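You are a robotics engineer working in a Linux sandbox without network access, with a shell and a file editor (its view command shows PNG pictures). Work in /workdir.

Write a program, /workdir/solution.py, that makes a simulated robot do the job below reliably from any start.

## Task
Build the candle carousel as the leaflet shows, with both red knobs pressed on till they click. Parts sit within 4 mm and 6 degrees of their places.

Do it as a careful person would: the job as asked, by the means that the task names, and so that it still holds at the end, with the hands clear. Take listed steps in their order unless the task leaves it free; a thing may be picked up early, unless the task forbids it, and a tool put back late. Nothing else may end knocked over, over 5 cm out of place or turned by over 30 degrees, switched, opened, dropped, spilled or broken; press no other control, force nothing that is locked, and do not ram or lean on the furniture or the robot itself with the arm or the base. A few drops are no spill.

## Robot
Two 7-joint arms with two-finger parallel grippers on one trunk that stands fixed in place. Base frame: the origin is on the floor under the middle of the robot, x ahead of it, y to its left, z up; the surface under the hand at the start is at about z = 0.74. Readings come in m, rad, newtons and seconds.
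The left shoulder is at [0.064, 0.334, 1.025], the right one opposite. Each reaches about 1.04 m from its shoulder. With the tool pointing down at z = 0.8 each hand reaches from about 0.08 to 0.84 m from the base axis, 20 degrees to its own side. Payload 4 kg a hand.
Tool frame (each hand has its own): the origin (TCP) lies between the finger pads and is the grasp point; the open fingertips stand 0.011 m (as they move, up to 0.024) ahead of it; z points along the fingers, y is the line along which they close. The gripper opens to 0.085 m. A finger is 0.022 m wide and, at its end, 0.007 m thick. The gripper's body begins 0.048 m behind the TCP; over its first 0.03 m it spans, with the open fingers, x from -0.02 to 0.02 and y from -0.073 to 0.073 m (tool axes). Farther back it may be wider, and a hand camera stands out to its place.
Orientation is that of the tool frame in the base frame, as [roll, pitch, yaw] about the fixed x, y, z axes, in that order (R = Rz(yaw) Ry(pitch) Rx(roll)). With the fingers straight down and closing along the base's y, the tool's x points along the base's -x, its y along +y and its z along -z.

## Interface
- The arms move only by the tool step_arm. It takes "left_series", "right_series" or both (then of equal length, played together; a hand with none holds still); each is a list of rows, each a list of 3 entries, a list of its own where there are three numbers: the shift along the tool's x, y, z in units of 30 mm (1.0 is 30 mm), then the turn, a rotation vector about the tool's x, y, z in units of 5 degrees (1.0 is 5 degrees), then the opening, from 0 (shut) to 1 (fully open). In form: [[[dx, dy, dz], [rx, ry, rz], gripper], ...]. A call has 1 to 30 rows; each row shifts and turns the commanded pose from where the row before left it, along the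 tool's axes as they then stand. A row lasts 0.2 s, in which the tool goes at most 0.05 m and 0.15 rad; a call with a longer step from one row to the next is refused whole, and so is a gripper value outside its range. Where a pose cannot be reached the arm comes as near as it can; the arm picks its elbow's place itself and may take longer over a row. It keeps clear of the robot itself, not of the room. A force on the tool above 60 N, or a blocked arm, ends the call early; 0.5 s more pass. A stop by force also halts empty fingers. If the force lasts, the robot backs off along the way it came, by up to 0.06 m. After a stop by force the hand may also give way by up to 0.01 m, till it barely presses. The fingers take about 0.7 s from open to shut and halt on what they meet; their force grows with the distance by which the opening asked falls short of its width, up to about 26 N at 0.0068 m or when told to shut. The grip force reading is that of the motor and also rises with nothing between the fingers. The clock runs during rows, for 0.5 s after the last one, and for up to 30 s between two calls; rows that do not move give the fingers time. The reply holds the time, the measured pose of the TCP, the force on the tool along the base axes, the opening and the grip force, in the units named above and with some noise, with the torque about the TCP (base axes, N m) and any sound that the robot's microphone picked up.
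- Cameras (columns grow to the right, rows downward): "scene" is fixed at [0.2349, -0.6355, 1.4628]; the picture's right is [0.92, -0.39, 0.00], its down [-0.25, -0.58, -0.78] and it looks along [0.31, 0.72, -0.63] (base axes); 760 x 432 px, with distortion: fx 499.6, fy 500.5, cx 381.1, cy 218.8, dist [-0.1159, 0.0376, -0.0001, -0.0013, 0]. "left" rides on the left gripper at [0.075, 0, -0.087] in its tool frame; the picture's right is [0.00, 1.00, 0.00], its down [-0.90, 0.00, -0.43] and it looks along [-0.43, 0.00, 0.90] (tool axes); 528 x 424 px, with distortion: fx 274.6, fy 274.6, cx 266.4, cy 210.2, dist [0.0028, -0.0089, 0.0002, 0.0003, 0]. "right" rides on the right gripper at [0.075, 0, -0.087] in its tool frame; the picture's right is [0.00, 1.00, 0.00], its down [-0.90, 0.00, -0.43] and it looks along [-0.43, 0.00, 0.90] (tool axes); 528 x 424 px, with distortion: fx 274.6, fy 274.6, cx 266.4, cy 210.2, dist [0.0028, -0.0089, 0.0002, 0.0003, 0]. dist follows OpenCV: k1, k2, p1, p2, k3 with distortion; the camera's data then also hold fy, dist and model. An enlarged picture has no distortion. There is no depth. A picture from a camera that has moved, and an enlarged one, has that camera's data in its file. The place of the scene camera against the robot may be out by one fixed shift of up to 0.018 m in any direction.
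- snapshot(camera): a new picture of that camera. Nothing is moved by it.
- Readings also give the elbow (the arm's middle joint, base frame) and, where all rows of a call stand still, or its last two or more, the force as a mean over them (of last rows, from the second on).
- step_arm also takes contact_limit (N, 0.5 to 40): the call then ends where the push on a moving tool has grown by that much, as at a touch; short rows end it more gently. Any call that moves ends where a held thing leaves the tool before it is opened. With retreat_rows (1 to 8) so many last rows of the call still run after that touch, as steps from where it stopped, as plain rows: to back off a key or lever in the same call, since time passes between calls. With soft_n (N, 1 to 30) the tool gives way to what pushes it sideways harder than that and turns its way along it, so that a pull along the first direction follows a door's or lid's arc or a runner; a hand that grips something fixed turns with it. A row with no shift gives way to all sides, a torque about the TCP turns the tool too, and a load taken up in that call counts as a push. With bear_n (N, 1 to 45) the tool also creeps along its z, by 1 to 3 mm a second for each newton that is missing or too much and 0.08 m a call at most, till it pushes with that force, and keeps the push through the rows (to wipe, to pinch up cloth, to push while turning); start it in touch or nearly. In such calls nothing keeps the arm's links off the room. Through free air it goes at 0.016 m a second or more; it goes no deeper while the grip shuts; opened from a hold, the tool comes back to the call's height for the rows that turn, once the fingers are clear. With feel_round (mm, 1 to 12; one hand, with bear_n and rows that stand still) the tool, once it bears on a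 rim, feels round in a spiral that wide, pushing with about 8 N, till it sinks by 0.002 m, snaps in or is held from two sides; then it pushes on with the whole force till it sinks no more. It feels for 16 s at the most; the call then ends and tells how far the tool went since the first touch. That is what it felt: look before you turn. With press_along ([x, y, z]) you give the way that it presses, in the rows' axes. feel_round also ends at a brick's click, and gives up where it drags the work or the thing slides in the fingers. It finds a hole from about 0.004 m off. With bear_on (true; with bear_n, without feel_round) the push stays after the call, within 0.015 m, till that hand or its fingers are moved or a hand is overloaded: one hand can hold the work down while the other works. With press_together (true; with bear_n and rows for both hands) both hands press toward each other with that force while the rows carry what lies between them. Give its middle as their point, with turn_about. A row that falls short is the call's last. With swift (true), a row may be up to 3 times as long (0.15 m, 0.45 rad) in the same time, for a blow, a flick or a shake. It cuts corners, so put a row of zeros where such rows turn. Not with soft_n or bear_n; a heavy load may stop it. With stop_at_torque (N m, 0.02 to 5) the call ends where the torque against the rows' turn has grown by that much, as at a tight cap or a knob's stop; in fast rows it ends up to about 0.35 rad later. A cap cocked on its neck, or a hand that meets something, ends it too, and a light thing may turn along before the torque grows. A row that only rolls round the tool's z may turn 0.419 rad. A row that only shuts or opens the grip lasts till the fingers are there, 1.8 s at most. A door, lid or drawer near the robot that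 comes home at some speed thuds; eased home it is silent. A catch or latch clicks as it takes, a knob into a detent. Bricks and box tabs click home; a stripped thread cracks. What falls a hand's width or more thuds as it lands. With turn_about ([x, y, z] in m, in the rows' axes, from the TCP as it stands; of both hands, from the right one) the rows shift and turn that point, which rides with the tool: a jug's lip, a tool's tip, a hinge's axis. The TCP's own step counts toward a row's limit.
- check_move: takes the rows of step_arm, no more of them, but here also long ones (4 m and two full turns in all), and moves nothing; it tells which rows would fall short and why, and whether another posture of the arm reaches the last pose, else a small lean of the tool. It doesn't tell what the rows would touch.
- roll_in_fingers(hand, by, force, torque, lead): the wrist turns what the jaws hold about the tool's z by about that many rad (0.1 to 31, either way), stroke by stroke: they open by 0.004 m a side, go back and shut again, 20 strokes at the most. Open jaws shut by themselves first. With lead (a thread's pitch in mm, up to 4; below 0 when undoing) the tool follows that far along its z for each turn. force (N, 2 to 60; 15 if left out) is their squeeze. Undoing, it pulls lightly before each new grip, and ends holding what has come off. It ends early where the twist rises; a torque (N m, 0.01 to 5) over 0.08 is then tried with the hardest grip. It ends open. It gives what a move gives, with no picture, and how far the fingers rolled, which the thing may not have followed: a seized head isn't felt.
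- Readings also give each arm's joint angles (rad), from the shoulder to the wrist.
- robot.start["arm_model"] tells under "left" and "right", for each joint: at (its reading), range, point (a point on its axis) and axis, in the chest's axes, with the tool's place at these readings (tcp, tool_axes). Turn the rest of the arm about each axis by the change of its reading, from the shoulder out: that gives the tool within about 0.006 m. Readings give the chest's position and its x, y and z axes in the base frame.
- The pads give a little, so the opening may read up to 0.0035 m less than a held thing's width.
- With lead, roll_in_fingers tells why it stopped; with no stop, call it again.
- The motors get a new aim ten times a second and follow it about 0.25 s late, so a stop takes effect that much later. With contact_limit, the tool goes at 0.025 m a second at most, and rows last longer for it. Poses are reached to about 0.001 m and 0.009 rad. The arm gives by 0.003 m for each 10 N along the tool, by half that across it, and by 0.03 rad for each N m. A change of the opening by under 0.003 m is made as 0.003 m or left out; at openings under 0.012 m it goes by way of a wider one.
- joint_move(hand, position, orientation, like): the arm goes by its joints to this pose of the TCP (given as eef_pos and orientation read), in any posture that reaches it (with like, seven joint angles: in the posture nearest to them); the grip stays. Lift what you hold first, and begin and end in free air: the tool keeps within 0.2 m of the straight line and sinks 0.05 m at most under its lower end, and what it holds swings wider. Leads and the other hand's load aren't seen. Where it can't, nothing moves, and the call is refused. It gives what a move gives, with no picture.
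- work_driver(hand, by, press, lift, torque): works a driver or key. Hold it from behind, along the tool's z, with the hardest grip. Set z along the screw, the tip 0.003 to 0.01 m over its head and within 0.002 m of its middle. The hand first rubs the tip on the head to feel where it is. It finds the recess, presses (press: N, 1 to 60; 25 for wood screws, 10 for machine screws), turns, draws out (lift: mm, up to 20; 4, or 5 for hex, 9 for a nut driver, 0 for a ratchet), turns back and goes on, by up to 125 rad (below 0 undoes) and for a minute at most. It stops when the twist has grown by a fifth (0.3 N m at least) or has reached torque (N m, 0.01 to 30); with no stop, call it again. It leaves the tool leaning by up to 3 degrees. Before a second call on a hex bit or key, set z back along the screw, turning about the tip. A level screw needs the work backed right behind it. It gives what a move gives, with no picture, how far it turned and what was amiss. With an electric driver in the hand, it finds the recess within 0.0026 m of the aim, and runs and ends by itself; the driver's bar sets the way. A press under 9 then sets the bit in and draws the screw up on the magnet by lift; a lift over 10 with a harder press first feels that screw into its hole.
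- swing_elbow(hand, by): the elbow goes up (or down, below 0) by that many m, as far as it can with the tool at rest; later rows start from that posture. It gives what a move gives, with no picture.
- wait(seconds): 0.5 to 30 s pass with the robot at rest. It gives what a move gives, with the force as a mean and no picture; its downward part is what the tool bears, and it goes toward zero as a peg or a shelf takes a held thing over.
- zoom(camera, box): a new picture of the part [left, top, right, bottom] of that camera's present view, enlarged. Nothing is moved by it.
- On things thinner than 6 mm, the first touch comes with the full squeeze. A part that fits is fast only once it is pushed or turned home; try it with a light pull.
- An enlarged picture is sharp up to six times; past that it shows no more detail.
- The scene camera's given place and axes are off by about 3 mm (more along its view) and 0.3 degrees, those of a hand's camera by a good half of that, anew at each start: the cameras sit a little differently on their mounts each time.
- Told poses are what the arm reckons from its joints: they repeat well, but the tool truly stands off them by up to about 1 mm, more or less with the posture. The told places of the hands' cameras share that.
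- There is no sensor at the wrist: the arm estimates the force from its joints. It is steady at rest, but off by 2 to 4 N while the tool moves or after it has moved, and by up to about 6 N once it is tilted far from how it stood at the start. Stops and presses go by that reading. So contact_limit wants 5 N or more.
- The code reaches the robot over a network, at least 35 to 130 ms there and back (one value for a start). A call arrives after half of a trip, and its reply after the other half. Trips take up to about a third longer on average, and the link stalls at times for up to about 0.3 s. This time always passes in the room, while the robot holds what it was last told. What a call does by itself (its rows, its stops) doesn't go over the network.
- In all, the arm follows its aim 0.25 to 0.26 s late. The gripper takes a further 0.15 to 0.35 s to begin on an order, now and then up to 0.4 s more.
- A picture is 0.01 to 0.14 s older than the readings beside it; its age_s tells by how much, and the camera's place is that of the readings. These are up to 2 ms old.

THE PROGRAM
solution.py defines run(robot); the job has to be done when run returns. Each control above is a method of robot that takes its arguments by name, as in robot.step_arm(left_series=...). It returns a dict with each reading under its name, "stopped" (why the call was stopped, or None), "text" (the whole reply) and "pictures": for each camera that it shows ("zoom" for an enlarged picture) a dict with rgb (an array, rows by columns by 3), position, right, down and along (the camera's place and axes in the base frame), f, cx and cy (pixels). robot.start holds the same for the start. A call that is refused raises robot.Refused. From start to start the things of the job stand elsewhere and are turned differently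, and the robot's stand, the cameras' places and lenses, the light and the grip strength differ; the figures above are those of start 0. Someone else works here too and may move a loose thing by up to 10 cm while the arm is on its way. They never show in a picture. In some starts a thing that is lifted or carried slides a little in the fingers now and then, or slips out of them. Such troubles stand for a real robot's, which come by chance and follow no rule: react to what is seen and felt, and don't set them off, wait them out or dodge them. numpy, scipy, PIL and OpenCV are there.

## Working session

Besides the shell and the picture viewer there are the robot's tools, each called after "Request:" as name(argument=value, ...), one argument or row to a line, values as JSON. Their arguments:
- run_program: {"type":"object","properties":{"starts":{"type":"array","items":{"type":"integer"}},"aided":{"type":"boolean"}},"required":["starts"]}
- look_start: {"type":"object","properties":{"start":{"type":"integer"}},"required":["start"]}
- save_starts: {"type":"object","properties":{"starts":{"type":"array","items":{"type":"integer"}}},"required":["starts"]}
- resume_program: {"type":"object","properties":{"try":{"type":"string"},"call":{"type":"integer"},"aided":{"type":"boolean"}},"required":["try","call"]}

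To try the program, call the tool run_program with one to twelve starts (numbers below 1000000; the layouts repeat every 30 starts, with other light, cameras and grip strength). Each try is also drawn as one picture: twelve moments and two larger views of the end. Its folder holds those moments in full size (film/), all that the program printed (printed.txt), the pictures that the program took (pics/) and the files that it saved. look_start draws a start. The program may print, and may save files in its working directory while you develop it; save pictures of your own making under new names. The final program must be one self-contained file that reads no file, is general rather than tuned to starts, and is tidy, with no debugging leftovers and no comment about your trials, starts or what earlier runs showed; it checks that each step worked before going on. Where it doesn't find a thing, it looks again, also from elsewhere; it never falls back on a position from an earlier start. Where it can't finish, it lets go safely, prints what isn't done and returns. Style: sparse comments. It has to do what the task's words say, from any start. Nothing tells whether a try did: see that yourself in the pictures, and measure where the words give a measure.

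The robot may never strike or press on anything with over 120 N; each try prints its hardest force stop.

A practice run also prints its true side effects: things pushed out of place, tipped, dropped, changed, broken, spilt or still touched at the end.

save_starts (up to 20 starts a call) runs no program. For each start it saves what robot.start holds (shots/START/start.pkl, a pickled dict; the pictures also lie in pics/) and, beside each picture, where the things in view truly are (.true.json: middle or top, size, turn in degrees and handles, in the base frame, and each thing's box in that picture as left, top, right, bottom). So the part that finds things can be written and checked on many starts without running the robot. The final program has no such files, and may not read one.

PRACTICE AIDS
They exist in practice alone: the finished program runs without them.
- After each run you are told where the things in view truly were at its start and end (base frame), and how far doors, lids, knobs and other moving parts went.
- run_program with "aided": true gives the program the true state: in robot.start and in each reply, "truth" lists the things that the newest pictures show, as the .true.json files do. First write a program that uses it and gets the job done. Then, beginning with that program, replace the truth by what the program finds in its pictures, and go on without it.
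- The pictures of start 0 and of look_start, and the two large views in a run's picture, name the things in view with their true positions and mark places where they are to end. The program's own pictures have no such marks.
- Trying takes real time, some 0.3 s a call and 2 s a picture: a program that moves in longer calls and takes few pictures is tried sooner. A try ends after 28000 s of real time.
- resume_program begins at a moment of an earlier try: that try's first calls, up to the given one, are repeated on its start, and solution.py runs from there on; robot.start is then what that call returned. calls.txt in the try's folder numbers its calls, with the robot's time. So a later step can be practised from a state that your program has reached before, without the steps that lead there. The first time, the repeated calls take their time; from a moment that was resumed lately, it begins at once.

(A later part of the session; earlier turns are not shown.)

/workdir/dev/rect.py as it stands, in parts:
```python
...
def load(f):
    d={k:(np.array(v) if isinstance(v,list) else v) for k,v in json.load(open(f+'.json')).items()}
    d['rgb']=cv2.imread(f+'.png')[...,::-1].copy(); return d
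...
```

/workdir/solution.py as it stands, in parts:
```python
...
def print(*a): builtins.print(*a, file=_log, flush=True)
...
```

```bash
cd /workdir; cat runs/007*/log.txt | cut -c1-700
```

```text
left go [0.4  0.5  1.05] err mm [ 0.2 -0.8  0.4] deg [ 0.2  -0.04  0.14] q [-1.374, 0.695, -1.644, 1.618, 0.695, 1.583, 3.054] F [-1.0, -1.1, 0.3] t 3.0 real 1.8
right go [0.62 0.1  0.93] err mm [ 0.3  0.4 -0.5] deg [-0.17 -0.04  0.04] q [0.534, 0.801, -0.482, 1.276, 0.923, 0.846, 1.995] F [0.9, 2.2, 0.7] t 5.4 real 1.2
wait cmd [0. 0. 0.] err [-0.1 -0.2  0.7] [ 0.13 -0.15 -0.05] [1.5, 1.6, 1.1] 6.4 None
wait cmd [0. 0. 0.] err [-0.1 -0.2  0.5] [ 0.13 -0.15 -0.05] [1.7, 1.5, 0.9] 7.5 None
wait cmd [0. 0. 0.] err [-0.1 -0.2  0.6] [ 0.13 -0.15 -0.05] [1.6, 1.5, 1.1] 8.5 None
mv [0.3 0.  0. ] n1 s0 {} cmd [0.3 0.  0. ] err [-0.4 -0.3  0.6] [ 0.13 -0.15 -0.05] [1.5, 1.6, 1.0] 9.2 None
mv [0.3 0.  0. ] n1 s0 {} cmd [0.6 0.  0. ] err [-0.7 -0.3  0.6] [ 0.13 -0.15 -0.05] [1.4, 1.5, 1.0] 10.0 None
mv [0.3 0.  0. ] n1 s0 {} cmd [0.9 0.  0. ] err [ 0.7 -0.2  0.7] [ 0.12 -0.09 -0.05] [0.7, 0.9, 0.8] 10.7 None
mv [-0.3  0.   0. ] n1 s0 {} cmd [0.6 0.  0. ] err [-0.7  0.   0.5] [ 0.13 -0.15  0.06] [1.8, 0.3, 0.4] 11.4 None
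mv [-0.6  0.   0. ] n1 s0 {} cmd [0. 0. 0.] err [-0.  -0.1  0.5] [ 0.13 -0.15 -0.05] [2.1, 0.3, 0.5] 12.2 None
mv [0.  0.3 0. ] n1 s0 {} cmd [0.  0.3 0. ] err [-0.  -0.4  0.4] [ 0.13 -0.15 -0.05] [1.9, 0.2, 0.5] 12.9 None
mv [0.  0.3 0. ] n1 s0 {} cmd [0.  0.6 0. ] err [-0.  -0.7  0.5] [ 0.13 -0.15 -0.05] [2.0, 0.2, 0.4] 13.7 None
mv [ 0.  -0.6  0. ] n1 s0 {} cmd [0. 0. 0.] err [-0.  -0.1  0.5] [ 0.13 -0.15 -0.05] [2.2, 0.3, 0.5] 14.4 None
mv [0. 0. 0.] n1 s0 {} cmd [0. 0. 0.] err [-0.  -0.1  0.5] [ 0.13 -0.15 -0.05] [2.1, 0.3, 0.3] 15.2 None
mv [0. 0. 0.] n1 s0 {} cmd [0. 0. 0.] err [-0.  -0.1  0.5] [ 0.13 -0.15 -0.05] [2.2, 0.1, 0.4] 15.9 None
mv [ 0.  0. 20.] n2 s0 {} cmd [ 0.  0. 20.] err [-0.2 -0.4  0.7] [ 0.13 -0.15 -0.05] [0.6, 1.2, 0.3] 16.8 None
wait cmd [ 0.  0. 20.] err [-0.3 -0.2  0.4] [ 0.13 -0.15 -0.05] [0.6, 0.9, 0.6] 18.4 None
mv [ 0.  0. -5.] n5 s0 {} cmd [ 0.  0. 15.] err [ 0.6 -0.6  0.3] [ 0.12 -0.09 -0.05] [1.6, 0.6, 0.6] 19.9 None
mv [ 0.  0. -5.] n5 s0 {} cmd [ 0.  0. 10.] err [ 0.3 -0.4  0.2] [ 0.13 -0.15 -0.05] [2.1, 0.4, 0.9] 21.4 None
mv [ 0.  0. -5.] n5 s0 {} cmd [0. 0. 5.] err [ 0.2 -0.1 -0.1] [ 0.12 -0.09 -0.05] [2.8, 0.3, 0.0] 23.0 None
mv [ 0.  0. -5.] n5 s0 {} cmd [ 0.  0. -0.] err [ 0.3  0.  -1. ] [ 0.02 -0.11 -0.  ] [1.7, 0.1, 0.9] 24.5 None
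wait cmd [ 0.  0. -0.] err [ 0.3  0.1 -0.6] [ 0.13 -0.15 -0.05] [1.7, -0.1, 0.8] 26.2 None
mv [ 0.  0. 20.] n2 s0 {} cmd [ 0.  0. 20.] err [ 0.5 -0.1 -0.3] [ 0.13 -0.15 -0.05] [1.6, 0.5, 0.2] 27.1 None
wait cmd [ 0.  0. 20.] err [ 0.4  0.  -0.4] [ 0.13 -0.15 -0.05] [1.7, 0.6, 0.2] 28.7 None
mv [ 0.  0. -5.] n5 s0 {} cmd [ 0.  0. 15.] err [ 0.9  0.3 -0.2] [ 0.13 -0.15  0.06] [2.0, 1.7, 1.3] 30.2 None
mv [ 0.  0. -5.] n5 s0 {} cmd [ 0.  0. 10.] err [ 0.8 -0.3 -0.5] [ 0.13 -0.15 -0.05] [1.4, 1.0, 0.8] 31.8 None
mv [ 0.  0. -5.] n5 s0 {} cmd [0. 0. 5.] err [ 0.9  0.  -0.5] [ 0.12 -0.09 -0.05] [0.3, 1.9, -1.7] 33.3 None
mv [ 0.  0. -5.] n5 s0 {} cmd [ 0.  0. -0.] err [ 1.2  0.3 -1.8] [ 0.02 -0.11 -0.  ] [1.4, 0.3, 0.1] 34.8 None
wait cmd [ 0.  0. -0.] err [ 1.2  0.3 -1.4] [ 0.13 -0.15 -0.05] [1.6, 0.3, 0.1] 36.4 None
mv [ 0.  0. 20.] n2 s5 {} cmd [ 0.  0. 20.] err [ 1.4 -0.3 -1.1] [ 0.12 -0.09 -0.05] [1.2, 1.1, 0.4] 38.3 None
mv [ 0.  0. -5.] n5 s0 {'contact_limit': 6} cmd [ 0.  0. 15.] err [ 1.8  0.3 -1.2] [ 0.13 -0.15 -0.05] [1.2, 0.6, 1.1] 39.9 None
mv [ 0.  0. -5.] n5 s0 {'contact_limit': 6} cmd [ 0.  0. 10.] err [ 1.7  0.4 -1.3] [ 0.02 -0.11 -0.11] [0.5, 0.0, 0.5] 41.4 None
mv [ 0.  0. -5.] n5 s0 {'contact_limit': 6} cmd [0. 0. 5.] err [ 2.   0.6 -2. ] [ 0.12 -0.09 -0.05] [1.1, 0.9, 1.4] 42.9 None
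mv [ 0.  0. -5.] n5 s0 {'contact_limit': 6} cmd [ 0.  0. -0.] err [ 2.5  0.2 -2. ] [ 0.02 -0.11 -0.  ] [2.3, 0.4, 0.0] 44.5 None
mv [ 0.  0. 20.] n2 s5 {} cmd [ 0.  0. 20.] err [ 2.2  0.  -2. ] [ 0.12 -0.09 -0.05] [2.7, 0.3, 0.1] 46.4 None
mv [ 0.  0. -5.] n1 s0 {'contact_limit': 6} cmd [ 0.  0. 15.] err [ 2.3  0.1 -1.5] [ 0.12 -0.09 -0.05] [2.8, 1.3, 0.2] 47.1 None
mv [ 0.  0. -5.] n1 s0 {'contact_limit': 6} cmd [ 0.  0. 10.] err [ 2.3  0.3 -1.7] [ 0.12 -0.09 -0.05] [1.1, 0.5, 1.1] 47.9 None
mv [ 0.  0. -5.] n1 s0 {'contact_limit': 6} cmd [0. 0. 5.] err [ 2.8  0.2 -1.4] [ 0.13 -0.15 -0.05] [1.2, 0.5, 1.0] 48.6 None
mv [ 0.  0. -5.] n1 s0 {'contact_limit': 6} cmd [ 0.  0. -0.] err [ 2.3  0.2 -1.7] [ 0.03 -0.17  0.  ] [2.9, 0.9, 1.3] 49.4 None
mv [30.  0.  0.] n2 s0 {} cmd [30.  0. -0.] err [ 2.7  0.6 -1.7] [ 0.12 -0.09 -0.05] [2.2, 0.1, 0.6] 50.3 None
mv [0. 0. 0.] n3 s0 {} cmd [30.  0. -0.] err [ 2.4  0.4 -1.8] [ 0.13 -0.15 -0.05] [1.7, 0.1, 0.4] 51.4 None
mv [0. 0. 0.] n5 s0 {} cmd [30.  0. -0.] err [ 2.4  0.4 -1.9] [ 0.13 -0.15 -0.05] [1.6, 0.1, 0.5] 53.0 None
mv [ 0. 30.  0.] n2 s0 {} cmd [30. 30. -0.] err [ 2.6  0.5 -2.3] [ 0.02 -0.11 -0.11] [1.0, 0.5, -0.3] 53.9 None
mv [0. 0. 0.] n3 s0 {} cmd [30. 30. -0.] err [ 2.8  0.2 -1.8] [ 0.13 -0.15 -0.05] [0.7, 0.7, 0.0] 55.1 None
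mv [0. 0. 0.] n5 s0 {} cmd [30. 30. -0.] err [ 2.8  0.2 -1.9] [ 0.13 -0.15 -0.05] [0.6, 0.8, 0.1] 56.6 None
mv [-30.   0.   0.] n2 s0 {} cmd [ 0. 30. -0.] err [ 2.2 -0.7 -1.8] [ 0.03 -0.17 -0.11] [0.7, 0.1, -0.1] 57.5 None
mv [0. 0. 0.] n3 s0 {} cmd [ 0. 30. -0.] err [ 2.5 -0.5 -1.5] [ 0.12 -0.09 -0.05] [1.1, 0.8, 0.1] 58.7 None
mv [0. 0. 0.] n5 s0 {} cmd [ 0. 30. -0.] err [ 2.5 -0.5 -1.4] [ 0.13 -0.15 -0.05] [1.1, 0.7, 0.1] 60.2 None
mv [  0. -30.   0.] n2 s0 {} cmd [ 0.  0. -0.] err [ 2.7  0.4 -1.5] [ 0.13 -0.15  0.06] [1.7, -0.3, 0.0] 61.2 None
mv [0. 0. 0.] n3 s0 {} cmd [ 0.  0. -0.] err [ 2.7  0.4 -1.5] [ 0.13 -0.15 -0.05] [2.0, -0.7, 0.1] 62.3 None
mv [0. 0. 0.] n5 s0 {} cmd [ 0.  0. -0.] err [ 2.7  0.4 -1.4] [ 0.13 -0.15 -0.05] [2.0, -0.7, 0.1] 63.8 None
{'stopped': None, 'text': 'every row is in reach', 'every row is in reach': '', 'pictures': {}}
{'stopped': None, 'text': 'every row is in reach', 'every row is in reach': '', 'pictures': {}}
```

```bash
mkdir -p /workdir/src; cd /workdir; cat > src/a_geom.py <<'E'
"""Builds the candle carousel: turntable, figures, tealights, pillars, bridge, knobs, fan."""
import math

import cv2
import numpy as np
from scipy.optimize import least_squares
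from scipy.spatial.transform import Rotation

MM = 0.001
DEG = math.pi / 180
TABLE = 0.74
LEAFLETS_X, LEAFLETS_TOP = 0.765, 1.01
UP = np.array([0.0, 0.0, 1.0])


class Trouble(Exception):
    """A step did not work; it may be tried again."""


# ---------------------------------------------------------------- geometry

def rot(v):
    return cv2.Rodrigues(np.asarray(v, float))[0]


def rotvec(R):
    return Rotation.from_matrix(R).as_rotvec()


def rot_y(a):
    c, s = math.cos(a), math.sin(a)
    return np.array([[c, 0, s], [0, 1, 0], [-s, 0, c]])


def rot_z(a):
    c, s = math.cos(a), math.sin(a)
    return np.array([[c, -s, 0], [s, c, 0], [0, 0, 1]])


def frame(p=(0, 0, 0), R=None):
    T = np.eye(4)
    T[:3, 3] = p
    if R is not None:
        T[:3, :3] = R
    return T


def inverse(T):
    return frame(-T[:3, :3].T @ T[:3, 3], T[:3, :3].T)


def apply(T, P):
    return np.asarray(P, float) @ T[:3, :3].T + T[:3, 3]


def shifted(T, d):
    return frame(T[:3, 3] + d, T[:3, :3])


def turned(T, R, about):
    return frame(about + R @ (T[:3, 3] - about), R @ T[:3, :3])


def norm(v):
    return float(np.linalg.norm(v))


def unit(v):
    return v / np.maximum(np.linalg.norm(v, axis=-1, keepdims=True), 1e-12)


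def wrap(a, period=2 * math.pi):
    return (a + period / 2) % period - period / 2


def heading(v):
    return math.atan2(v[1], v[0])


def level(a):
    return np.array([math.cos(a), math.sin(a), 0.0])


def angle(a, b):
    return math.acos(np.clip(unit(a) @ unit(b), -1, 1))


def swing(a, b):
    """The least rotation that takes direction a to b."""
    axis = np.cross(a, b)
    return rot(unit(axis if norm(axis) > 1e-9 else np.cross(a, [0.6, 0.8, 0.0])) * angle(a, b))


def pointing(azimuth, tilt):
    """Tool axes with the hand camera behind the fingers as seen along azimuth, fingers leaning that way by tilt."""
    return rot_z(azimuth) @ rot_y(-tilt) @ np.diag([-1.0, 1.0, -1.0])


def between(A, B, t):
    R = A[:3, :3] @ rot(rotvec(A[:3, :3].T @ B[:3, :3]) * t)
    return frame(A[:3, 3] + t * (B[:3, 3] - A[:3, 3]), R)


def gap(A, B):
    return norm(A[:3, 3] - B[:3, 3]), norm(rotvec(A[:3, :3].T @ B[:3, :3]))


def path_through(poses, step, turn):
    out = []
    for A, B in zip(poses, poses[1:]):
        d, a = gap(A, B)
        n = max(1, math.ceil(max(d / step, a / turn)))
        out += [between(A, B, (i + 1) / n) for i in range(n)]
    return out


E
cat > src/b_arm.py <<'E'
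# ---------------------------------------------------------------- arms

UPPER_ARM, FOREARM, WRIST = 0.421, 0.314, 0.31
SIDE = {"left": 1, "right": -1}
JOINT_SIGNS = {"left": np.array([-1, 1, 1, 1, 1, 1, 1]), "right": np.array([1, 1, -1, 1, -1, 1, -1])}
JOINT_LOW = np.array([-3.05, -2.2, -3.05, 0.2, -3.05, 0.0, -3.05])
JOINT_HIGH = np.array([3.05, 2.2, 3.05, 2.53, 3.05, 2.04, 3.05])
FULL_OPENING = 0.085
CAMERA_MOUNT = frame([0.075, 0, -0.087], np.array([[0, -0.903, -0.43], [1, 0, 0], [0, -0.43, 0.903]]))


def euler_zyz(M):
    return [math.atan2(M[1, 2], M[0, 2]), math.acos(min(1, max(-1, M[2, 2]))), math.atan2(M[2, 1], -M[2, 0])]


def fingertip(opening):
    return -0.033 + math.sqrt(0.057 ** 2 - (opening / 2 - 0.0063) ** 2)


def hand_boxes(opening):
    """Rows of (low corner, high corner) in the tool frame; the first six are the fingers."""
    w, t = opening / 2 / MM, fingertip(opening) / MM
    boxes = []
    for x, inner, outer, back, front in ((11, w, w + 7, t - 7, t), (11, w, w + 14, t - 39, t - 6),
                                         (18, w - 2, w + 31, -50, t - 39)):
        boxes += [[-x, inner, back, x, outer, front], [-x, -outer, back, x, -inner, front]]
    boxes += [[-20, -73, -103, 20, 73, -48], [-39, -24, -330, 39, 24, -101], [-28, -39, -330, 28, 39, -101],
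              [35, -15, -128, 100, 15, -83], [30, -52, -172, 80, 52, -137], [-58, -22, -123, -28, 22, -84]]
    return np.array(boxes).reshape(-1, 2, 3) * MM


def box_distance(boxes, P):
    """Signed distance of each point (columns) to each box (rows)."""
    d = np.maximum(boxes[:, None, 0] - P, P - boxes[:, None, 1])
    return np.sqrt((np.maximum(d, 0) ** 2).sum(-1)) + np.minimum(d.max(-1), 0)


def box_corners(boxes):
    pick = np.array([[i, j, k] for i in (0, 1) for j in (0, 1) for k in (0, 1)])
    return boxes[:, pick, np.arange(3)].reshape(-1, 3)


class Arm:
    def __init__(self, robot, name):
        self.robot, self.name = robot, name
        self.shoulder = np.array([0.06, 0.33 * SIDE[name], 1.025])
        self.camera_error = np.eye(4)
        self.opening = FULL_OPENING
        self.read(robot.start)
        self.commanded = self.pose

    def read(self, reply):
        name = self.name
        self.pose = frame(reply[name + "_eef_pos"], Rotation.from_euler("xyz", reply[name + "_orientation"]).as_matrix())
        self.width = reply[name + "_width"]
        self.force = np.array(reply[name + "_force"], float)
        self.joints = np.array(reply[name + "_joint angles"], float)
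        self.clicked = "click" in reply["text"].lower()

    def posture(self, T, swivel=0.0):
        """Joint angles for a pose with the elbow up, or None where it is out of reach."""
        w = T[:3, 3] - WRIST * T[:3, 2] - self.shoulder
        d = norm(w)
        if not 0.25 < d < UPPER_ARM + FOREARM:
            return None
        n = w / d
        u = unit(UP - n * n[2])
        v = np.array([n[1] * u[2] - n[2] * u[1], n[2] * u[0] - n[0] * u[2], n[0] * u[1] - n[1] * u[0]])
        along = (UPPER_ARM ** 2 - FOREARM ** 2 + d * d) / (2 * d)
        out, hinge = math.cos(swivel) * u + math.sin(swivel) * v, math.sin(swivel) * u - math.cos(swivel) * v
        c, s = along / UPPER_ARM, math.sqrt(1 - (along / UPPER_ARM) ** 2)
        upper = np.column_stack([s * n - c * out, hinge, c * n + s * out])
        bend = math.acos((d * d - UPPER_ARM ** 2 - FOREARM ** 2) / (2 * UPPER_ARM * FOREARM))
        wrist = (upper @ rot_y(bend)).T @ T[:3, :3] @ rot_z(math.pi)
        return np.array(euler_zyz(upper) + [bend] + euler_zyz(wrist)) * JOINT_SIGNS[self.name]

    def slack(self, T):
        """How far the joints stay from their limits at a pose (rad), and the wrist's roll there."""
        q = self.posture(T)
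        if q is None:
            return -1.0, 0.0
        return float(min((q - JOINT_LOW).min(), (JOINT_HIGH - q).min())), float(q[6])

    def follows(self, poses, roll=None, least=0.05):
        """Whether the joints can follow the poses without a jump."""
        for T in path_through([poses[0]] + list(poses), 0.08, 0.35):
            slack, now = self.slack(T)
            if slack < least or (roll is not None and abs(now - roll) > 1.5):
                return False
            roll = now
        return True

    def rows(self, poses):
        """Rows for step_arm, in the steps of 0.1 mm and 1 mrad that the robot keeps, and the pose after each."""
        T, rows, reached = self.commanded, [], []
        for goal in poses:
            d = np.round(T[:3, :3].T @ (goal[:3, 3] - T[:3, 3]), 4)
            w = np.round(rotvec(T[:3, :3].T @ goal[:3, :3]), 3)
            rows.append([(d / 0.03).tolist(), (w / (5 * DEG)).tolist(), self.opening / FULL_OPENING])
            T = T @ frame(d, rot(w))
            reached.append(T)
        return rows, reached

    def play(self, poses, free=True, **options):
        """Runs through the poses, a row each; returns why it was stopped, if it was."""
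        for first in range(0, len(poses), 30):
            rows, reached = self.rows(poses[first:first + 30])
            reply = self.robot.step_arm(**{self.name + "_series": rows}, **options)
            self.read(reply)
            self.commanded = reached[-1]
            if reply["stopped"] or "bear_n" in options or gap(self.commanded, self.pose)[0] > 0.02:
                self.commanded = self.pose
                if reply["stopped"]:
                    return reply["stopped"]
        if free:
            self.commanded = between(self.commanded, self.pose, 0.25)
        return None

    def glide(self, poses, step=0.04, turn=0.13, rest=1, **options):
        """Moves through the poses, easing in and out."""
        poses = [self.commanded] + list(poses)
        lengths = [max(d / step, a / turn, 1e-6) for d, a in map(gap, poses, poses[1:])]
        marks = np.concatenate([[0], np.cumsum(lengths)])
        n = math.ceil(marks[-1]) + (2 if marks[-1] > 0.5 else 0)
        pace = np.minimum(1, np.minimum(np.arange(n) + 0.7, n - np.arange(n) - 0.3) / 2.5)
        path = []
        for s in np.cumsum(pace) / pace.sum() * marks[-1]:
            i = min(np.searchsorted(marks, s, "right") - 1, len(lengths) - 1)
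            path.append(between(poses[i], poses[i + 1], (s - marks[i]) / lengths[i]))
        return self.play(path + [path[-1]] * rest, **options)

    def creep(self, T, limit, step=0.002):
        """Moves slowly to a pose; returns whether something was in the way."""
        path = path_through([self.commanded, T], step, 0.03)
        return self.play(path, free=False, contact_limit=limit) is not None

    def jaws(self, opening):
        self.opening = min(opening, FULL_OPENING)
        self.play([self.commanded], free=False)

    def reconfigure(self, T):
        reply = self.robot.joint_move(hand=self.name, position=T[:3, 3].tolist(), like=self.posture(T).tolist(),
                                      orientation=Rotation.from_matrix(T[:3, :3]).as_euler("xyz").tolist())
        self.read(reply)
        self.commanded = self.pose

    def viewpoint(self, target, distance, azimuth, tilt):
        """The tool pose that centres a point in the hand camera."""
        R = pointing(azimuth, tilt)
        return frame(target - R @ apply(CAMERA_MOUNT, [0, 0, distance]), R)

    def picture(self, points=None):
        """An enlarged picture that takes in the points, or the whole view."""
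        lens = self.robot.start["pictures"][self.name]
        height, width = lens["rgb"].shape[:2]
        low, high = np.zeros(2), np.array([width, height], float)
        if points is not None:
            P = apply(inverse(self.pose @ CAMERA_MOUNT), points)
            uv = lens["f"] * P[:, :2] / np.maximum(P[:, 2:], 0.02) + [lens["cx"], lens["cy"]]
            uv = np.clip(uv, 0, high)
            half = high / 2 * np.clip((np.ptp(uv, axis=0) / high).max(), 1 / 6, 1)
            middle = np.clip((uv.min(0) + uv.max(0)) / 2, half, high - half)
            low, high = middle - half, middle + half
        box = [int(round(v)) for v in (*low, *high)]
        return View(self.robot.zoom(camera=self.name, box=box)["pictures"]["zoom"], self)


E
cat > dev/log.py <<'E'
import builtins, pickle, time
_log = open("log.txt", "w")
def log(*a): builtins.print(*a, file=_log, flush=True)
np.set_printoptions(precision=4, suppress=True, linewidth=200)
E
cat > dev/t5.py <<'E'
KEEP = []
class View:
    def __init__(s, pic, arm):
        s.d = dict(pic=pic, hand=arm.name, pose=arm.pose, width=arm.width)
        KEEP.append(s.d)
def run(robot):
    L, R = Arm(robot, "left"), Arm(robot, "right")
    T = {}
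    def note():
        pass
    for t in robot.start["truth"]: T.setdefault(t["name"], []).append(np.array(t["centre"]))
    for a in (L, R):
        S = SIDE[a.name]
        P = frame([0.42, 0.42 * S, 1.03], pointing(math.pi, -30 * DEG))
        mid = frame([0.42, 0.35 * S, 1.05], pointing(a.joints[6] > 0 and -S * math.pi / 2 or S * math.pi / 2, 0))
        log(a.name, a.joints, a.posture(a.pose), a.posture(mid), a.posture(P))
        log(a.glide([mid, P], turn=0.14), a.joints, gap(a.pose, P), gap(a.commanded, P))
    base = T["carousel base"][0] + [0, 0, 0.007]
    for a in (L, R):
        S = SIDE[a.name]
        for y in (0.42, 0.14):
            a.glide([frame([0.42, y * S, 1.03], pointing(math.pi, -30 * DEG))], rest=2)
            a.picture().d["tag"] = "survey"
            for b in ([0, 0, 330, 265], [198, 0, 528, 265]):
                View(robot.zoom(camera=a.name, box=b)["pictures"]["zoom"], a).d["tag"] = "tile"
        hd = heading(base - a.shoulder)
        ring = base + 0.11 * np.array([level(x) for x in np.arange(12) * 0.5236])
        sg = -S
        for az, tilt in ((180, -25), (180 + sg * 50, -10), (sg * -90, 0), (sg * -30, 25), (sg * -90, 0), (180, -25), (sg * 90, 0), (sg * 30, 25), (sg * 90, 0), (180, -25)):
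            V = a.viewpoint(base, 0.31, hd + az * DEG, tilt * DEG)
            V[2, 3] = max(V[2, 3], 0.98)
            for k in range(12):
                if a.slack(V)[0] > 0.25 or az % 180 == 30 or az % 180 == 150: break
                V = shifted(V, -0.015 * level(hd))
            st = a.glide([V], rest=2)
            log(a.name, az, tilt, V[:3, 3], st, a.joints, a.posture(V), gap(a.pose, V))
            a.picture(ring).d["tag"] = "base"
        for name, cs in T.items():
            for c in cs:
                if name in ("carousel base",) or "leaflet" in name or "block" in name or (c[1] - base[1]) * S < 0: continue
                half = {"carousel turntable": 0.1, "carousel pillar": 0.08, "carousel fan": 0.09, "carousel bridge": 0.095}.get(name, 0.035)
                V = a.viewpoint(c, 0.3, math.pi + heading(c - a.shoulder), -35 * DEG)
                V[2, 3] = max(V[2, 3], 0.98)
                a.glide([V], rest=2)
                a.picture(c + half * np.vstack([np.eye(3), -np.eye(3)])).d["tag"] = name
        a.glide([frame([0.35, 0.40 * S, 1.05], pointing(math.pi, -10 * DEG))])
    pickle.dump((robot.start["truth"], KEEP), open("keep.pkl", "wb"))
E
cat src/a_geom.py src/b_arm.py dev/log.py dev/t5.py > solution.py
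cat > dev/k1.py <<'E'
exec(open('src/a_geom.py').read()+open('src/b_arm.py').read())
import pickle
np.set_printoptions(precision=2,suppress=True)
class Rb: pass
for s in (0,1):
    r=Rb(); r.start=pickle.load(open(f'shots/{s}/start.pkl','rb'))
    for h in('left','right'):
        a=Arm(r,h)
        b=min((np.abs(a.posture(a.pose,sw)-a.joints).max(),sw) for sw in np.arange(-1,1,0.01))
        print(a.joints,a.posture(a.pose,b[1]),b,a.posture(a.pose))
        S=SIDE[h]
        for az in (90,-90): print(az,a.posture(frame([0.42,0.35*S,1.05],pointing(az*DEG,0))))
E
python3 dev/k1.py
```

```text
[ 0.76  0.42  1.17  1.46 -0.38  1.51 -2.74] [ 0.73  0.45  1.15  1.43 -0.41  1.52 -2.73] (np.float64(0.03530498175165209), np.float64(0.5500000000000014)) [-0.    0.27  0.    1.43 -0.    1.43 -3.14]
90 [-0.06  0.14  0.    1.7  -0.    1.31  1.63]
-90 [-0.06  0.14  0.    1.7  -0.    1.31 -1.52]
[ 0.64  0.27 -0.12  1.45  0.03  1.43  2.38] [ 0.65  0.27 -0.12  1.45  0.03  1.43  2.38] (np.float64(0.00735993843979732), np.float64(0.040000000000000924)) [ 0.73  0.27 -0.    1.45 -0.    1.43  2.41]
90 [-0.06  0.14  0.    1.7  -0.    1.31 -1.52]
-90 [-0.06  0.14  0.    1.7  -0.    1.31  1.63]
[-0.09  0.51 -0.6   1.5   0.3   1.23  2.59] [-0.1   0.49 -0.62  1.51  0.29  1.23  2.58] (np.float64(0.016092241521327044), np.float64(-0.3199999999999994)) [ 0.3   0.43 -0.    1.51 -0.    1.19  2.84]
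90 [-0.06  0.14  0.    1.7  -0.    1.31  1.63]
-90 [-0.06  0.14  0.    1.7  -0.    1.31 -1.52]
[-0.86  0.6  -1.54  1.55  0.6   1.57  2.47] [-0.91  0.57 -1.59  1.58  0.57  1.57  2.46] (np.float64(0.04835228144420578), np.float64(0.8300000000000016)) [ 0.05  0.18 -0.    1.58 -0.    1.38  3.09]
90 [-0.06  0.14  0.    1.7  -0.    1.31 -1.52]
-90 [-0.06  0.14  0.    1.7  -0.    1.31  1.63]
```

```bash
cd /workdir; sed -i 's|a.joints\[6\] > 0 and -S \* math.pi / 2 or S \* math.pi / 2|np.sign(a.joints[6]) * S * math.pi / 2|' dev/t5.py; cat src/a_geom.py src/b_arm.py dev/log.py dev/t5.py > solution.py
```

```text
(no output)
```

Request:
run_program(
  starts=[0,1,5],
  aided=true,
)

```text
start 0: the program ran to its end; ended at 121 s after 82 calls; force stops 0; side effects: none; picture: runs/008_start0/film.png
truly, at the start (base frame, m): carousel base middle [0.635, 0.185, 0.753], turned -92.0 degrees; carousel turntable middle [0.62, -0.061, 0.827], turned 144.0 degrees; turned fir tree middle [0.441, -0.051, 0.771], turned -47.0 degrees; turned snowman middle [0.677, -0.31, 0.769], turned 102.0 degrees; carousel pillar middle [0.7, -0.16, 0.825], turned -84.0 degrees; carousel pillar middle [0.706, -0.219, 0.825], turned -84.0 degrees; carousel bridge middle [0.516, 0.444, 0.745], turned -101.0 degrees; carousel fan middle [0.661, 0.4, 0.765], turned -90.0 degrees; carousel tealight middle [0.482, 0.228, 0.748], turned 108.0 degrees; carousel tealight middle [0.437, 0.362, 0.748], turned 79.0 degrees; ball knob middle [0.536, -0.084, 0.751], turned 133.0 degrees; ball knob middle [0.53, 0.036, 0.751], turned -23.0 degrees
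truly, at the end (base frame, m): carousel base middle [0.635, 0.185, 0.753], turned -92.0 degrees; carousel turntable middle [0.62, -0.061, 0.827], turned 144.0 degrees; turned fir tree middle [0.441, -0.051, 0.771], turned -47.0 degrees; turned snowman middle [0.677, -0.31, 0.769], turned 102.0 degrees; carousel pillar middle [0.7, -0.16, 0.825], turned -84.0 degrees; carousel pillar middle [0.706, -0.219, 0.825], turned -84.0 degrees; carousel bridge middle [0.516, 0.444, 0.745], turned -101.0 degrees; carousel fan middle [0.661, 0.4, 0.765], turned -90.0 degrees; carousel tealight middle [0.482, 0.228, 0.748], turned 108.0 degrees; carousel tealight middle [0.437, 0.362, 0.748], turned 79.0 degrees; ball knob middle [0.536, -0.084, 0.751], turned 133.0 degrees; ball knob middle [0.53, 0.036, 0.751], turned -23.0 degrees

start 1: the program ran to its end; ended at 126 s after 82 calls; force stops 0; side effects: none; picture: runs/008_start1/film.png
truly, at the start (base frame, m): carousel base middle [0.639, -0.077, 0.753], turned -92.0 degrees; carousel turntable middle [0.564, -0.399, 0.832], turned -91.0 degrees; turned fir tree middle [0.441, -0.522, 0.771], turned 138.0 degrees; turned snowman middle [0.555, -0.226, 0.769], turned 175.0 degrees; carousel pillar middle [0.686, -0.383, 0.825], turned -87.0 degrees; carousel pillar middle [0.689, -0.443, 0.825], turned -87.0 degrees; carousel bridge middle [0.463, 0.265, 0.745], turned 50.0 degrees; carousel fan middle [0.648, 0.183, 0.765], turned -92.0 degrees; carousel tealight middle [0.479, -0.058, 0.748], turned 63.0 degrees; carousel tealight middle [0.423, -0.229, 0.748], turned 86.0 degrees; ball knob middle [0.612, -0.482, 0.751], turned 117.0 degrees; ball knob middle [0.43, -0.412, 0.751],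 turned -44.0 degrees; carousel leaflet middle [0.866, 0.206, 0.873], turned -90.0 degrees; spindle block middle [0.684, -0.353, 0.751], turned -87.0 degrees
truly, at the end (base frame, m): carousel base middle [0.639, -0.077, 0.753], turned -92.0 degrees; carousel turntable middle [0.564, -0.399, 0.832], turned -91.0 degrees; turned fir tree middle [0.441, -0.522, 0.771], turned 138.0 degrees; turned snowman middle [0.555, -0.226, 0.769], turned 175.0 degrees; carousel pillar middle [0.686, -0.383, 0.825], turned -87.0 degrees; carousel pillar middle [0.689, -0.443, 0.825], turned -87.0 degrees; carousel bridge middle [0.463, 0.265, 0.745], turned 50.0 degrees; carousel fan middle [0.648, 0.183, 0.765], turned -92.0 degrees; carousel tealight middle [0.479, -0.058, 0.748], turned 63.0 degrees; carousel tealight middle [0.423, -0.229, 0.748], turned 86.0 degrees; ball knob middle [0.612, -0.482, 0.751], turned 117.0 degrees; ball knob middle [0.43, -0.412, 0.751], turned -44.0 degrees

start 5: the program ran to its end; ended at 126 s after 82 calls; force stops 0; side effects: none; picture: runs/008_start5/film.png
truly, at the start (base frame, m): carousel base middle [0.607, -0.064, 0.753], turned 86.0 degrees; carousel turntable middle [0.596, -0.26, 0.827], turned 161.0 degrees; turned fir tree middle [0.606, -0.355, 0.771], turned -177.0 degrees; turned snowman middle [0.443, -0.148, 0.769], turned -44.0 degrees; carousel pillar middle [0.702, -0.377, 0.825], turned -91.0 degrees; carousel pillar middle [0.701, -0.437, 0.825], turned -91.0 degrees; carousel bridge middle [0.465, 0.228, 0.745], turned 117.0 degrees; carousel fan middle [0.65, 0.279, 0.765], turned -121.0 degrees; carousel tealight middle [0.657, 0.119, 0.748], turned -83.0 degrees; carousel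 tealight middle [0.452, -0.233, 0.748], turned 41.0 degrees; ball knob middle [0.674, -0.515, 0.751], turned 160.0 degrees; ball knob middle [0.511, -0.398, 0.751], turned -176.0 degrees; spindle block middle [0.702, -0.347, 0.751], turned -91.0 degrees
truly, at the end (base frame, m): carousel base middle [0.607, -0.064, 0.753], turned 86.0 degrees; carousel turntable middle [0.596, -0.26, 0.827], turned 161.0 degrees; turned fir tree middle [0.606, -0.355, 0.771], turned -177.0 degrees; turned snowman middle [0.443, -0.148, 0.769], turned -44.0 degrees; carousel pillar middle [0.702, -0.377, 0.825], turned -91.0 degrees; carousel pillar middle [0.701, -0.437, 0.825], turned -91.0 degrees; carousel bridge middle [0.465, 0.228, 0.745], turned 117.0 degrees; carousel fan middle [0.65, 0.279, 0.765], turned -121.0 degrees; carousel tealight middle [0.657, 0.119, 0.748], turned -83.0 degrees; carousel tealight middle [0.452, -0.233, 0.748], turned 41.0 degrees; ball knob middle [0.674, -0.515, 0.751], turned 160.0 degrees; ball knob middle [0.511, -0.398, 0.751], turned -176.0 degrees
```

```bash
cd /workdir; ls runs; cat runs/*start1/log.txt | cut -c1-250
```

```text
002_start0
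003_start2
004_start3
005_start3
006_start3
007_start3
008_start0
008_start1
008_start5
left [-0.089  0.506 -0.602  1.499  0.297  1.227  2.587] [ 0.2983  0.4342 -0.      1.5141 -0.0003  1.1922  2.843 ] [-0.0555  0.1369  0.      1.6983 -0.      1.3064  1.6263] [ 2.7279  0.1315  3.1416  2.1783 -0.3446  0.6372  0.6442]
None [-0.524 -0.129 -0.091  2.176 -0.372  0.644  0.679] (0.0008124038404636159, 0.0036149883351990503) (0.0002151881871394368, 0.000746724607772855)
right [-0.857  0.599 -1.538  1.548  0.597  1.569  2.466] [ 0.0457  0.1847 -0.      1.5753 -0.0016  1.3816  3.0946] [-0.0555  0.1369  0.      1.6983 -0.      1.3064  1.6263] [ 2.7279  0.1315 -3.1416  2.1783 -0.3446  0.6372  0.6442]
None [-1.508 -0.206 -0.883  2.157 -0.665  0.771  1.005] (0.0005477225575051058, 0.001521403314032225) (0.00016009562668202064, 0.0007817150857418524)
left 180 -25 [ 0.6155 -0.0605  0.98  ] None [-2.262 -0.695 -2.55   1.25  -0.543  0.894  0.387] [ 0.6127  0.6389  0.      1.2627 -0.      0.8036  0.    ] (0.0009244981598396163, 0.00458563677698008)
left 130 -10 [ 0.6165 -0.0836  0.98  ] None [-2.473 -0.979 -2.615  0.552 -0.588  1.585  1.075] [ 0.5779  0.9627  0.      0.5451 -0.1374  1.5261  0.9062] (0.001212908278688606, 0.003822358237198086)
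left 90 0 [ 0.5687 -0.0988  0.98  ] None [-2.368 -1.014 -2.599  0.456 -0.461  1.726  1.644] [0.7004 0.9962 0.     0.4591 0.     1.6863 1.4831] (0.0008281169031892291, 0.0015638740094231448)
left 30 25 [ 0.5052 -0.065   0.98  ] None [-1.979 -0.567 -2.602  1.461 -0.03   0.826  2.505] [0.8835 0.5215 0.     1.4729 0.4044 0.873  2.1279] (0.0007578140033482814, 0.004609428422592594)
left 90 0 [ 0.5687 -0.0988  0.98  ] None [-2.368 -1.012 -2.608  0.461 -0.45   1.719  1.641] [0.7004 0.9962 0.     0.4591 0.     1.6863 1.4831] (0.0005376692987981696, 0.004140512096039408)
left 180 -25 [ 0.6155 -0.0605  0.98  ] None [-2.154 -0.754 -2.306  1.248 -0.763  0.972  0.513] [ 0.6127  0.6389  0.      1.2627 -0.      0.8036  0.    ] (0.0005278382432335874, 0.004070415639630082)
left -90 0 [ 0.6357 -0.0034  0.98  ] None [-2.471 -1.079 -2.112  0.435 -0.888  1.812 -1.246] [ 0.525   0.9962  0.      0.4591  0.      1.6863 -1.4831] (0.0009063660886447246, 0.0032759478102706388)
left -30 25 [0.5824 0.0449 0.98  ] None [-2.239 -0.756 -2.009  1.447 -1.133  1.319 -1.648] [ 0.3419  0.5215 -0.      1.4729 -0.4044  0.873  -2.1279] (0.0003604277504618308, 0.006267333473479583)
left -90 0 [ 0.6357 -0.0034  0.98  ] None [-2.468 -1.072 -2.115  0.447 -0.88   1.805 -1.243] [ 0.525   0.9962  0.      0.4591  0.      1.6863 -1.4831] (0.000654035625270073, 0.004141803398641682)
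left 180 -25 [ 0.6155 -0.0605  0.98  ] None [-2.157 -0.757 -2.311  1.241 -0.752  0.977  0.504] [ 0.6127  0.6389  0.      1.2627 -0.      0.8036  0.    ] (0.0005878532068096427, 0.002767455092497077)
right 180 -25 [ 0.6127 -0.0885  0.98  ] None [-2.145 -0.686 -2.049  1.536 -0.915  0.955  0.709] [ 0.412   0.4703 -0.      1.5603  0.      0.6747  0.    ] (0.0004275716882086556, 0.003575787272587247)
right 230 -10 [ 0.6458 -0.0541  0.98  ] None [-2.505 -0.89  -2.299  0.871 -0.784  1.522  1.257] [ 0.3746  0.7963 -0.      0.8834 -0.1408  1.3561  0.9328] (0.0007911178985860352, 0.00421693161193133)
right -90 0 [ 0.6157 -0.0236  0.98  ] None [-2.442 -0.934 -2.368  0.721 -0.597  1.637  1.763] [ 0.504   0.8658 -0.      0.7299 -0.      1.5459  1.4788] (0.00034755479780445664, 0.0016115913076026169)
right -30 25 [ 0.5055 -0.062   0.98  ] None [-1.89  -0.476 -2.304  1.705 -0.133  0.745  2.573] [0.7308 0.3678 0.     1.7262 0.4551 0.8002 2.0198] (0.0007243705875451163, 0.001956652675850667)
right -90 0 [ 0.6157 -0.0236  0.98  ] None [-2.44  -0.934 -2.36   0.719 -0.604  1.641  1.768] [ 0.504   0.8658 -0.      0.7299 -0.      1.5459  1.4788] (0.00044410604859520094, 0.0027536460990514565)
right 180 -25 [ 0.6127 -0.0885  0.98  ] None [-2.131 -0.698 -2.018  1.538 -0.932  0.969  0.719] [ 0.412   0.4703 -0.      1.5603  0.      0.6747  0.    ] (0.0005910243152561685, 0.003018628299943048)
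right 90 0 [ 0.6623 -0.1304  0.98  ] None [-2.534 -1.052 -1.868  0.707 -1.016  1.784 -1.079] [ 0.32    0.8658 -0.      0.7299 -0.      1.5459 -1.4788] (0.000529602841207818, 0.0013035278858004398)
right 30 25 [ 0.5593 -0.1852  0.98  ] None [-2.267 -0.789 -1.672  1.7   -1.234  1.454 -1.433] [ 0.0932  0.3678 -0.      1.7262 -0.4551  0.8002 -2.0198] (0.0009125032181121053, 0.005407867574163996)
right 90 0 [ 0.6623 -0.1304  0.98  ] None [-2.536 -1.051 -1.876  0.709 -1.007  1.782 -1.075] [ 0.32    0.8658 -0.      0.7299 -0.      1.5459 -1.4788] (0.0005734726616331397, 0.0024327813335393743)
right 180 -25 [ 0.6127 -0.0885  0.98  ] None [-2.135 -0.691 -2.028  1.545 -0.932  0.958  0.728] [ 0.412   0.4703 -0.      1.5603  0.      0.6747  0.    ] (0.0007051752022692958, 0.0038814180601567483)
```

```bash
cd /workdir; cat > dev/mk.py <<'E'
import pickle,sys,cv2,numpy as np
def tile(ims,cols,w):
    ims=[cv2.resize(i,(w,int(i.shape[0]*w/i.shape[1])),interpolation=cv2.INTER_AREA) for i in ims]
    H=max(i.shape[0] for i in ims); ims=[np.pad(i,((0,H-i.shape[0]),(0,0),(0,0))) for i in ims]
    while len(ims)%cols: ims.append(ims[0]*0)
    return np.vstack([np.hstack(ims[i:i+cols]) for i in range(0,len(ims),cols)])
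if __name__=='__main__':
    ims=[]
    for s in (0,1,5):
        tr,K=pickle.load(open(f'runs/008_start{s}/keep.pkl','rb'))
        ims+=[k['pic']['rgb'][...,::-1] for k in K if k['tag']=='survey']
    cv2.imwrite('pics/a.png',tile(ims,4,400))
E
python3 dev/mk.py
```

```text
(no output)
```

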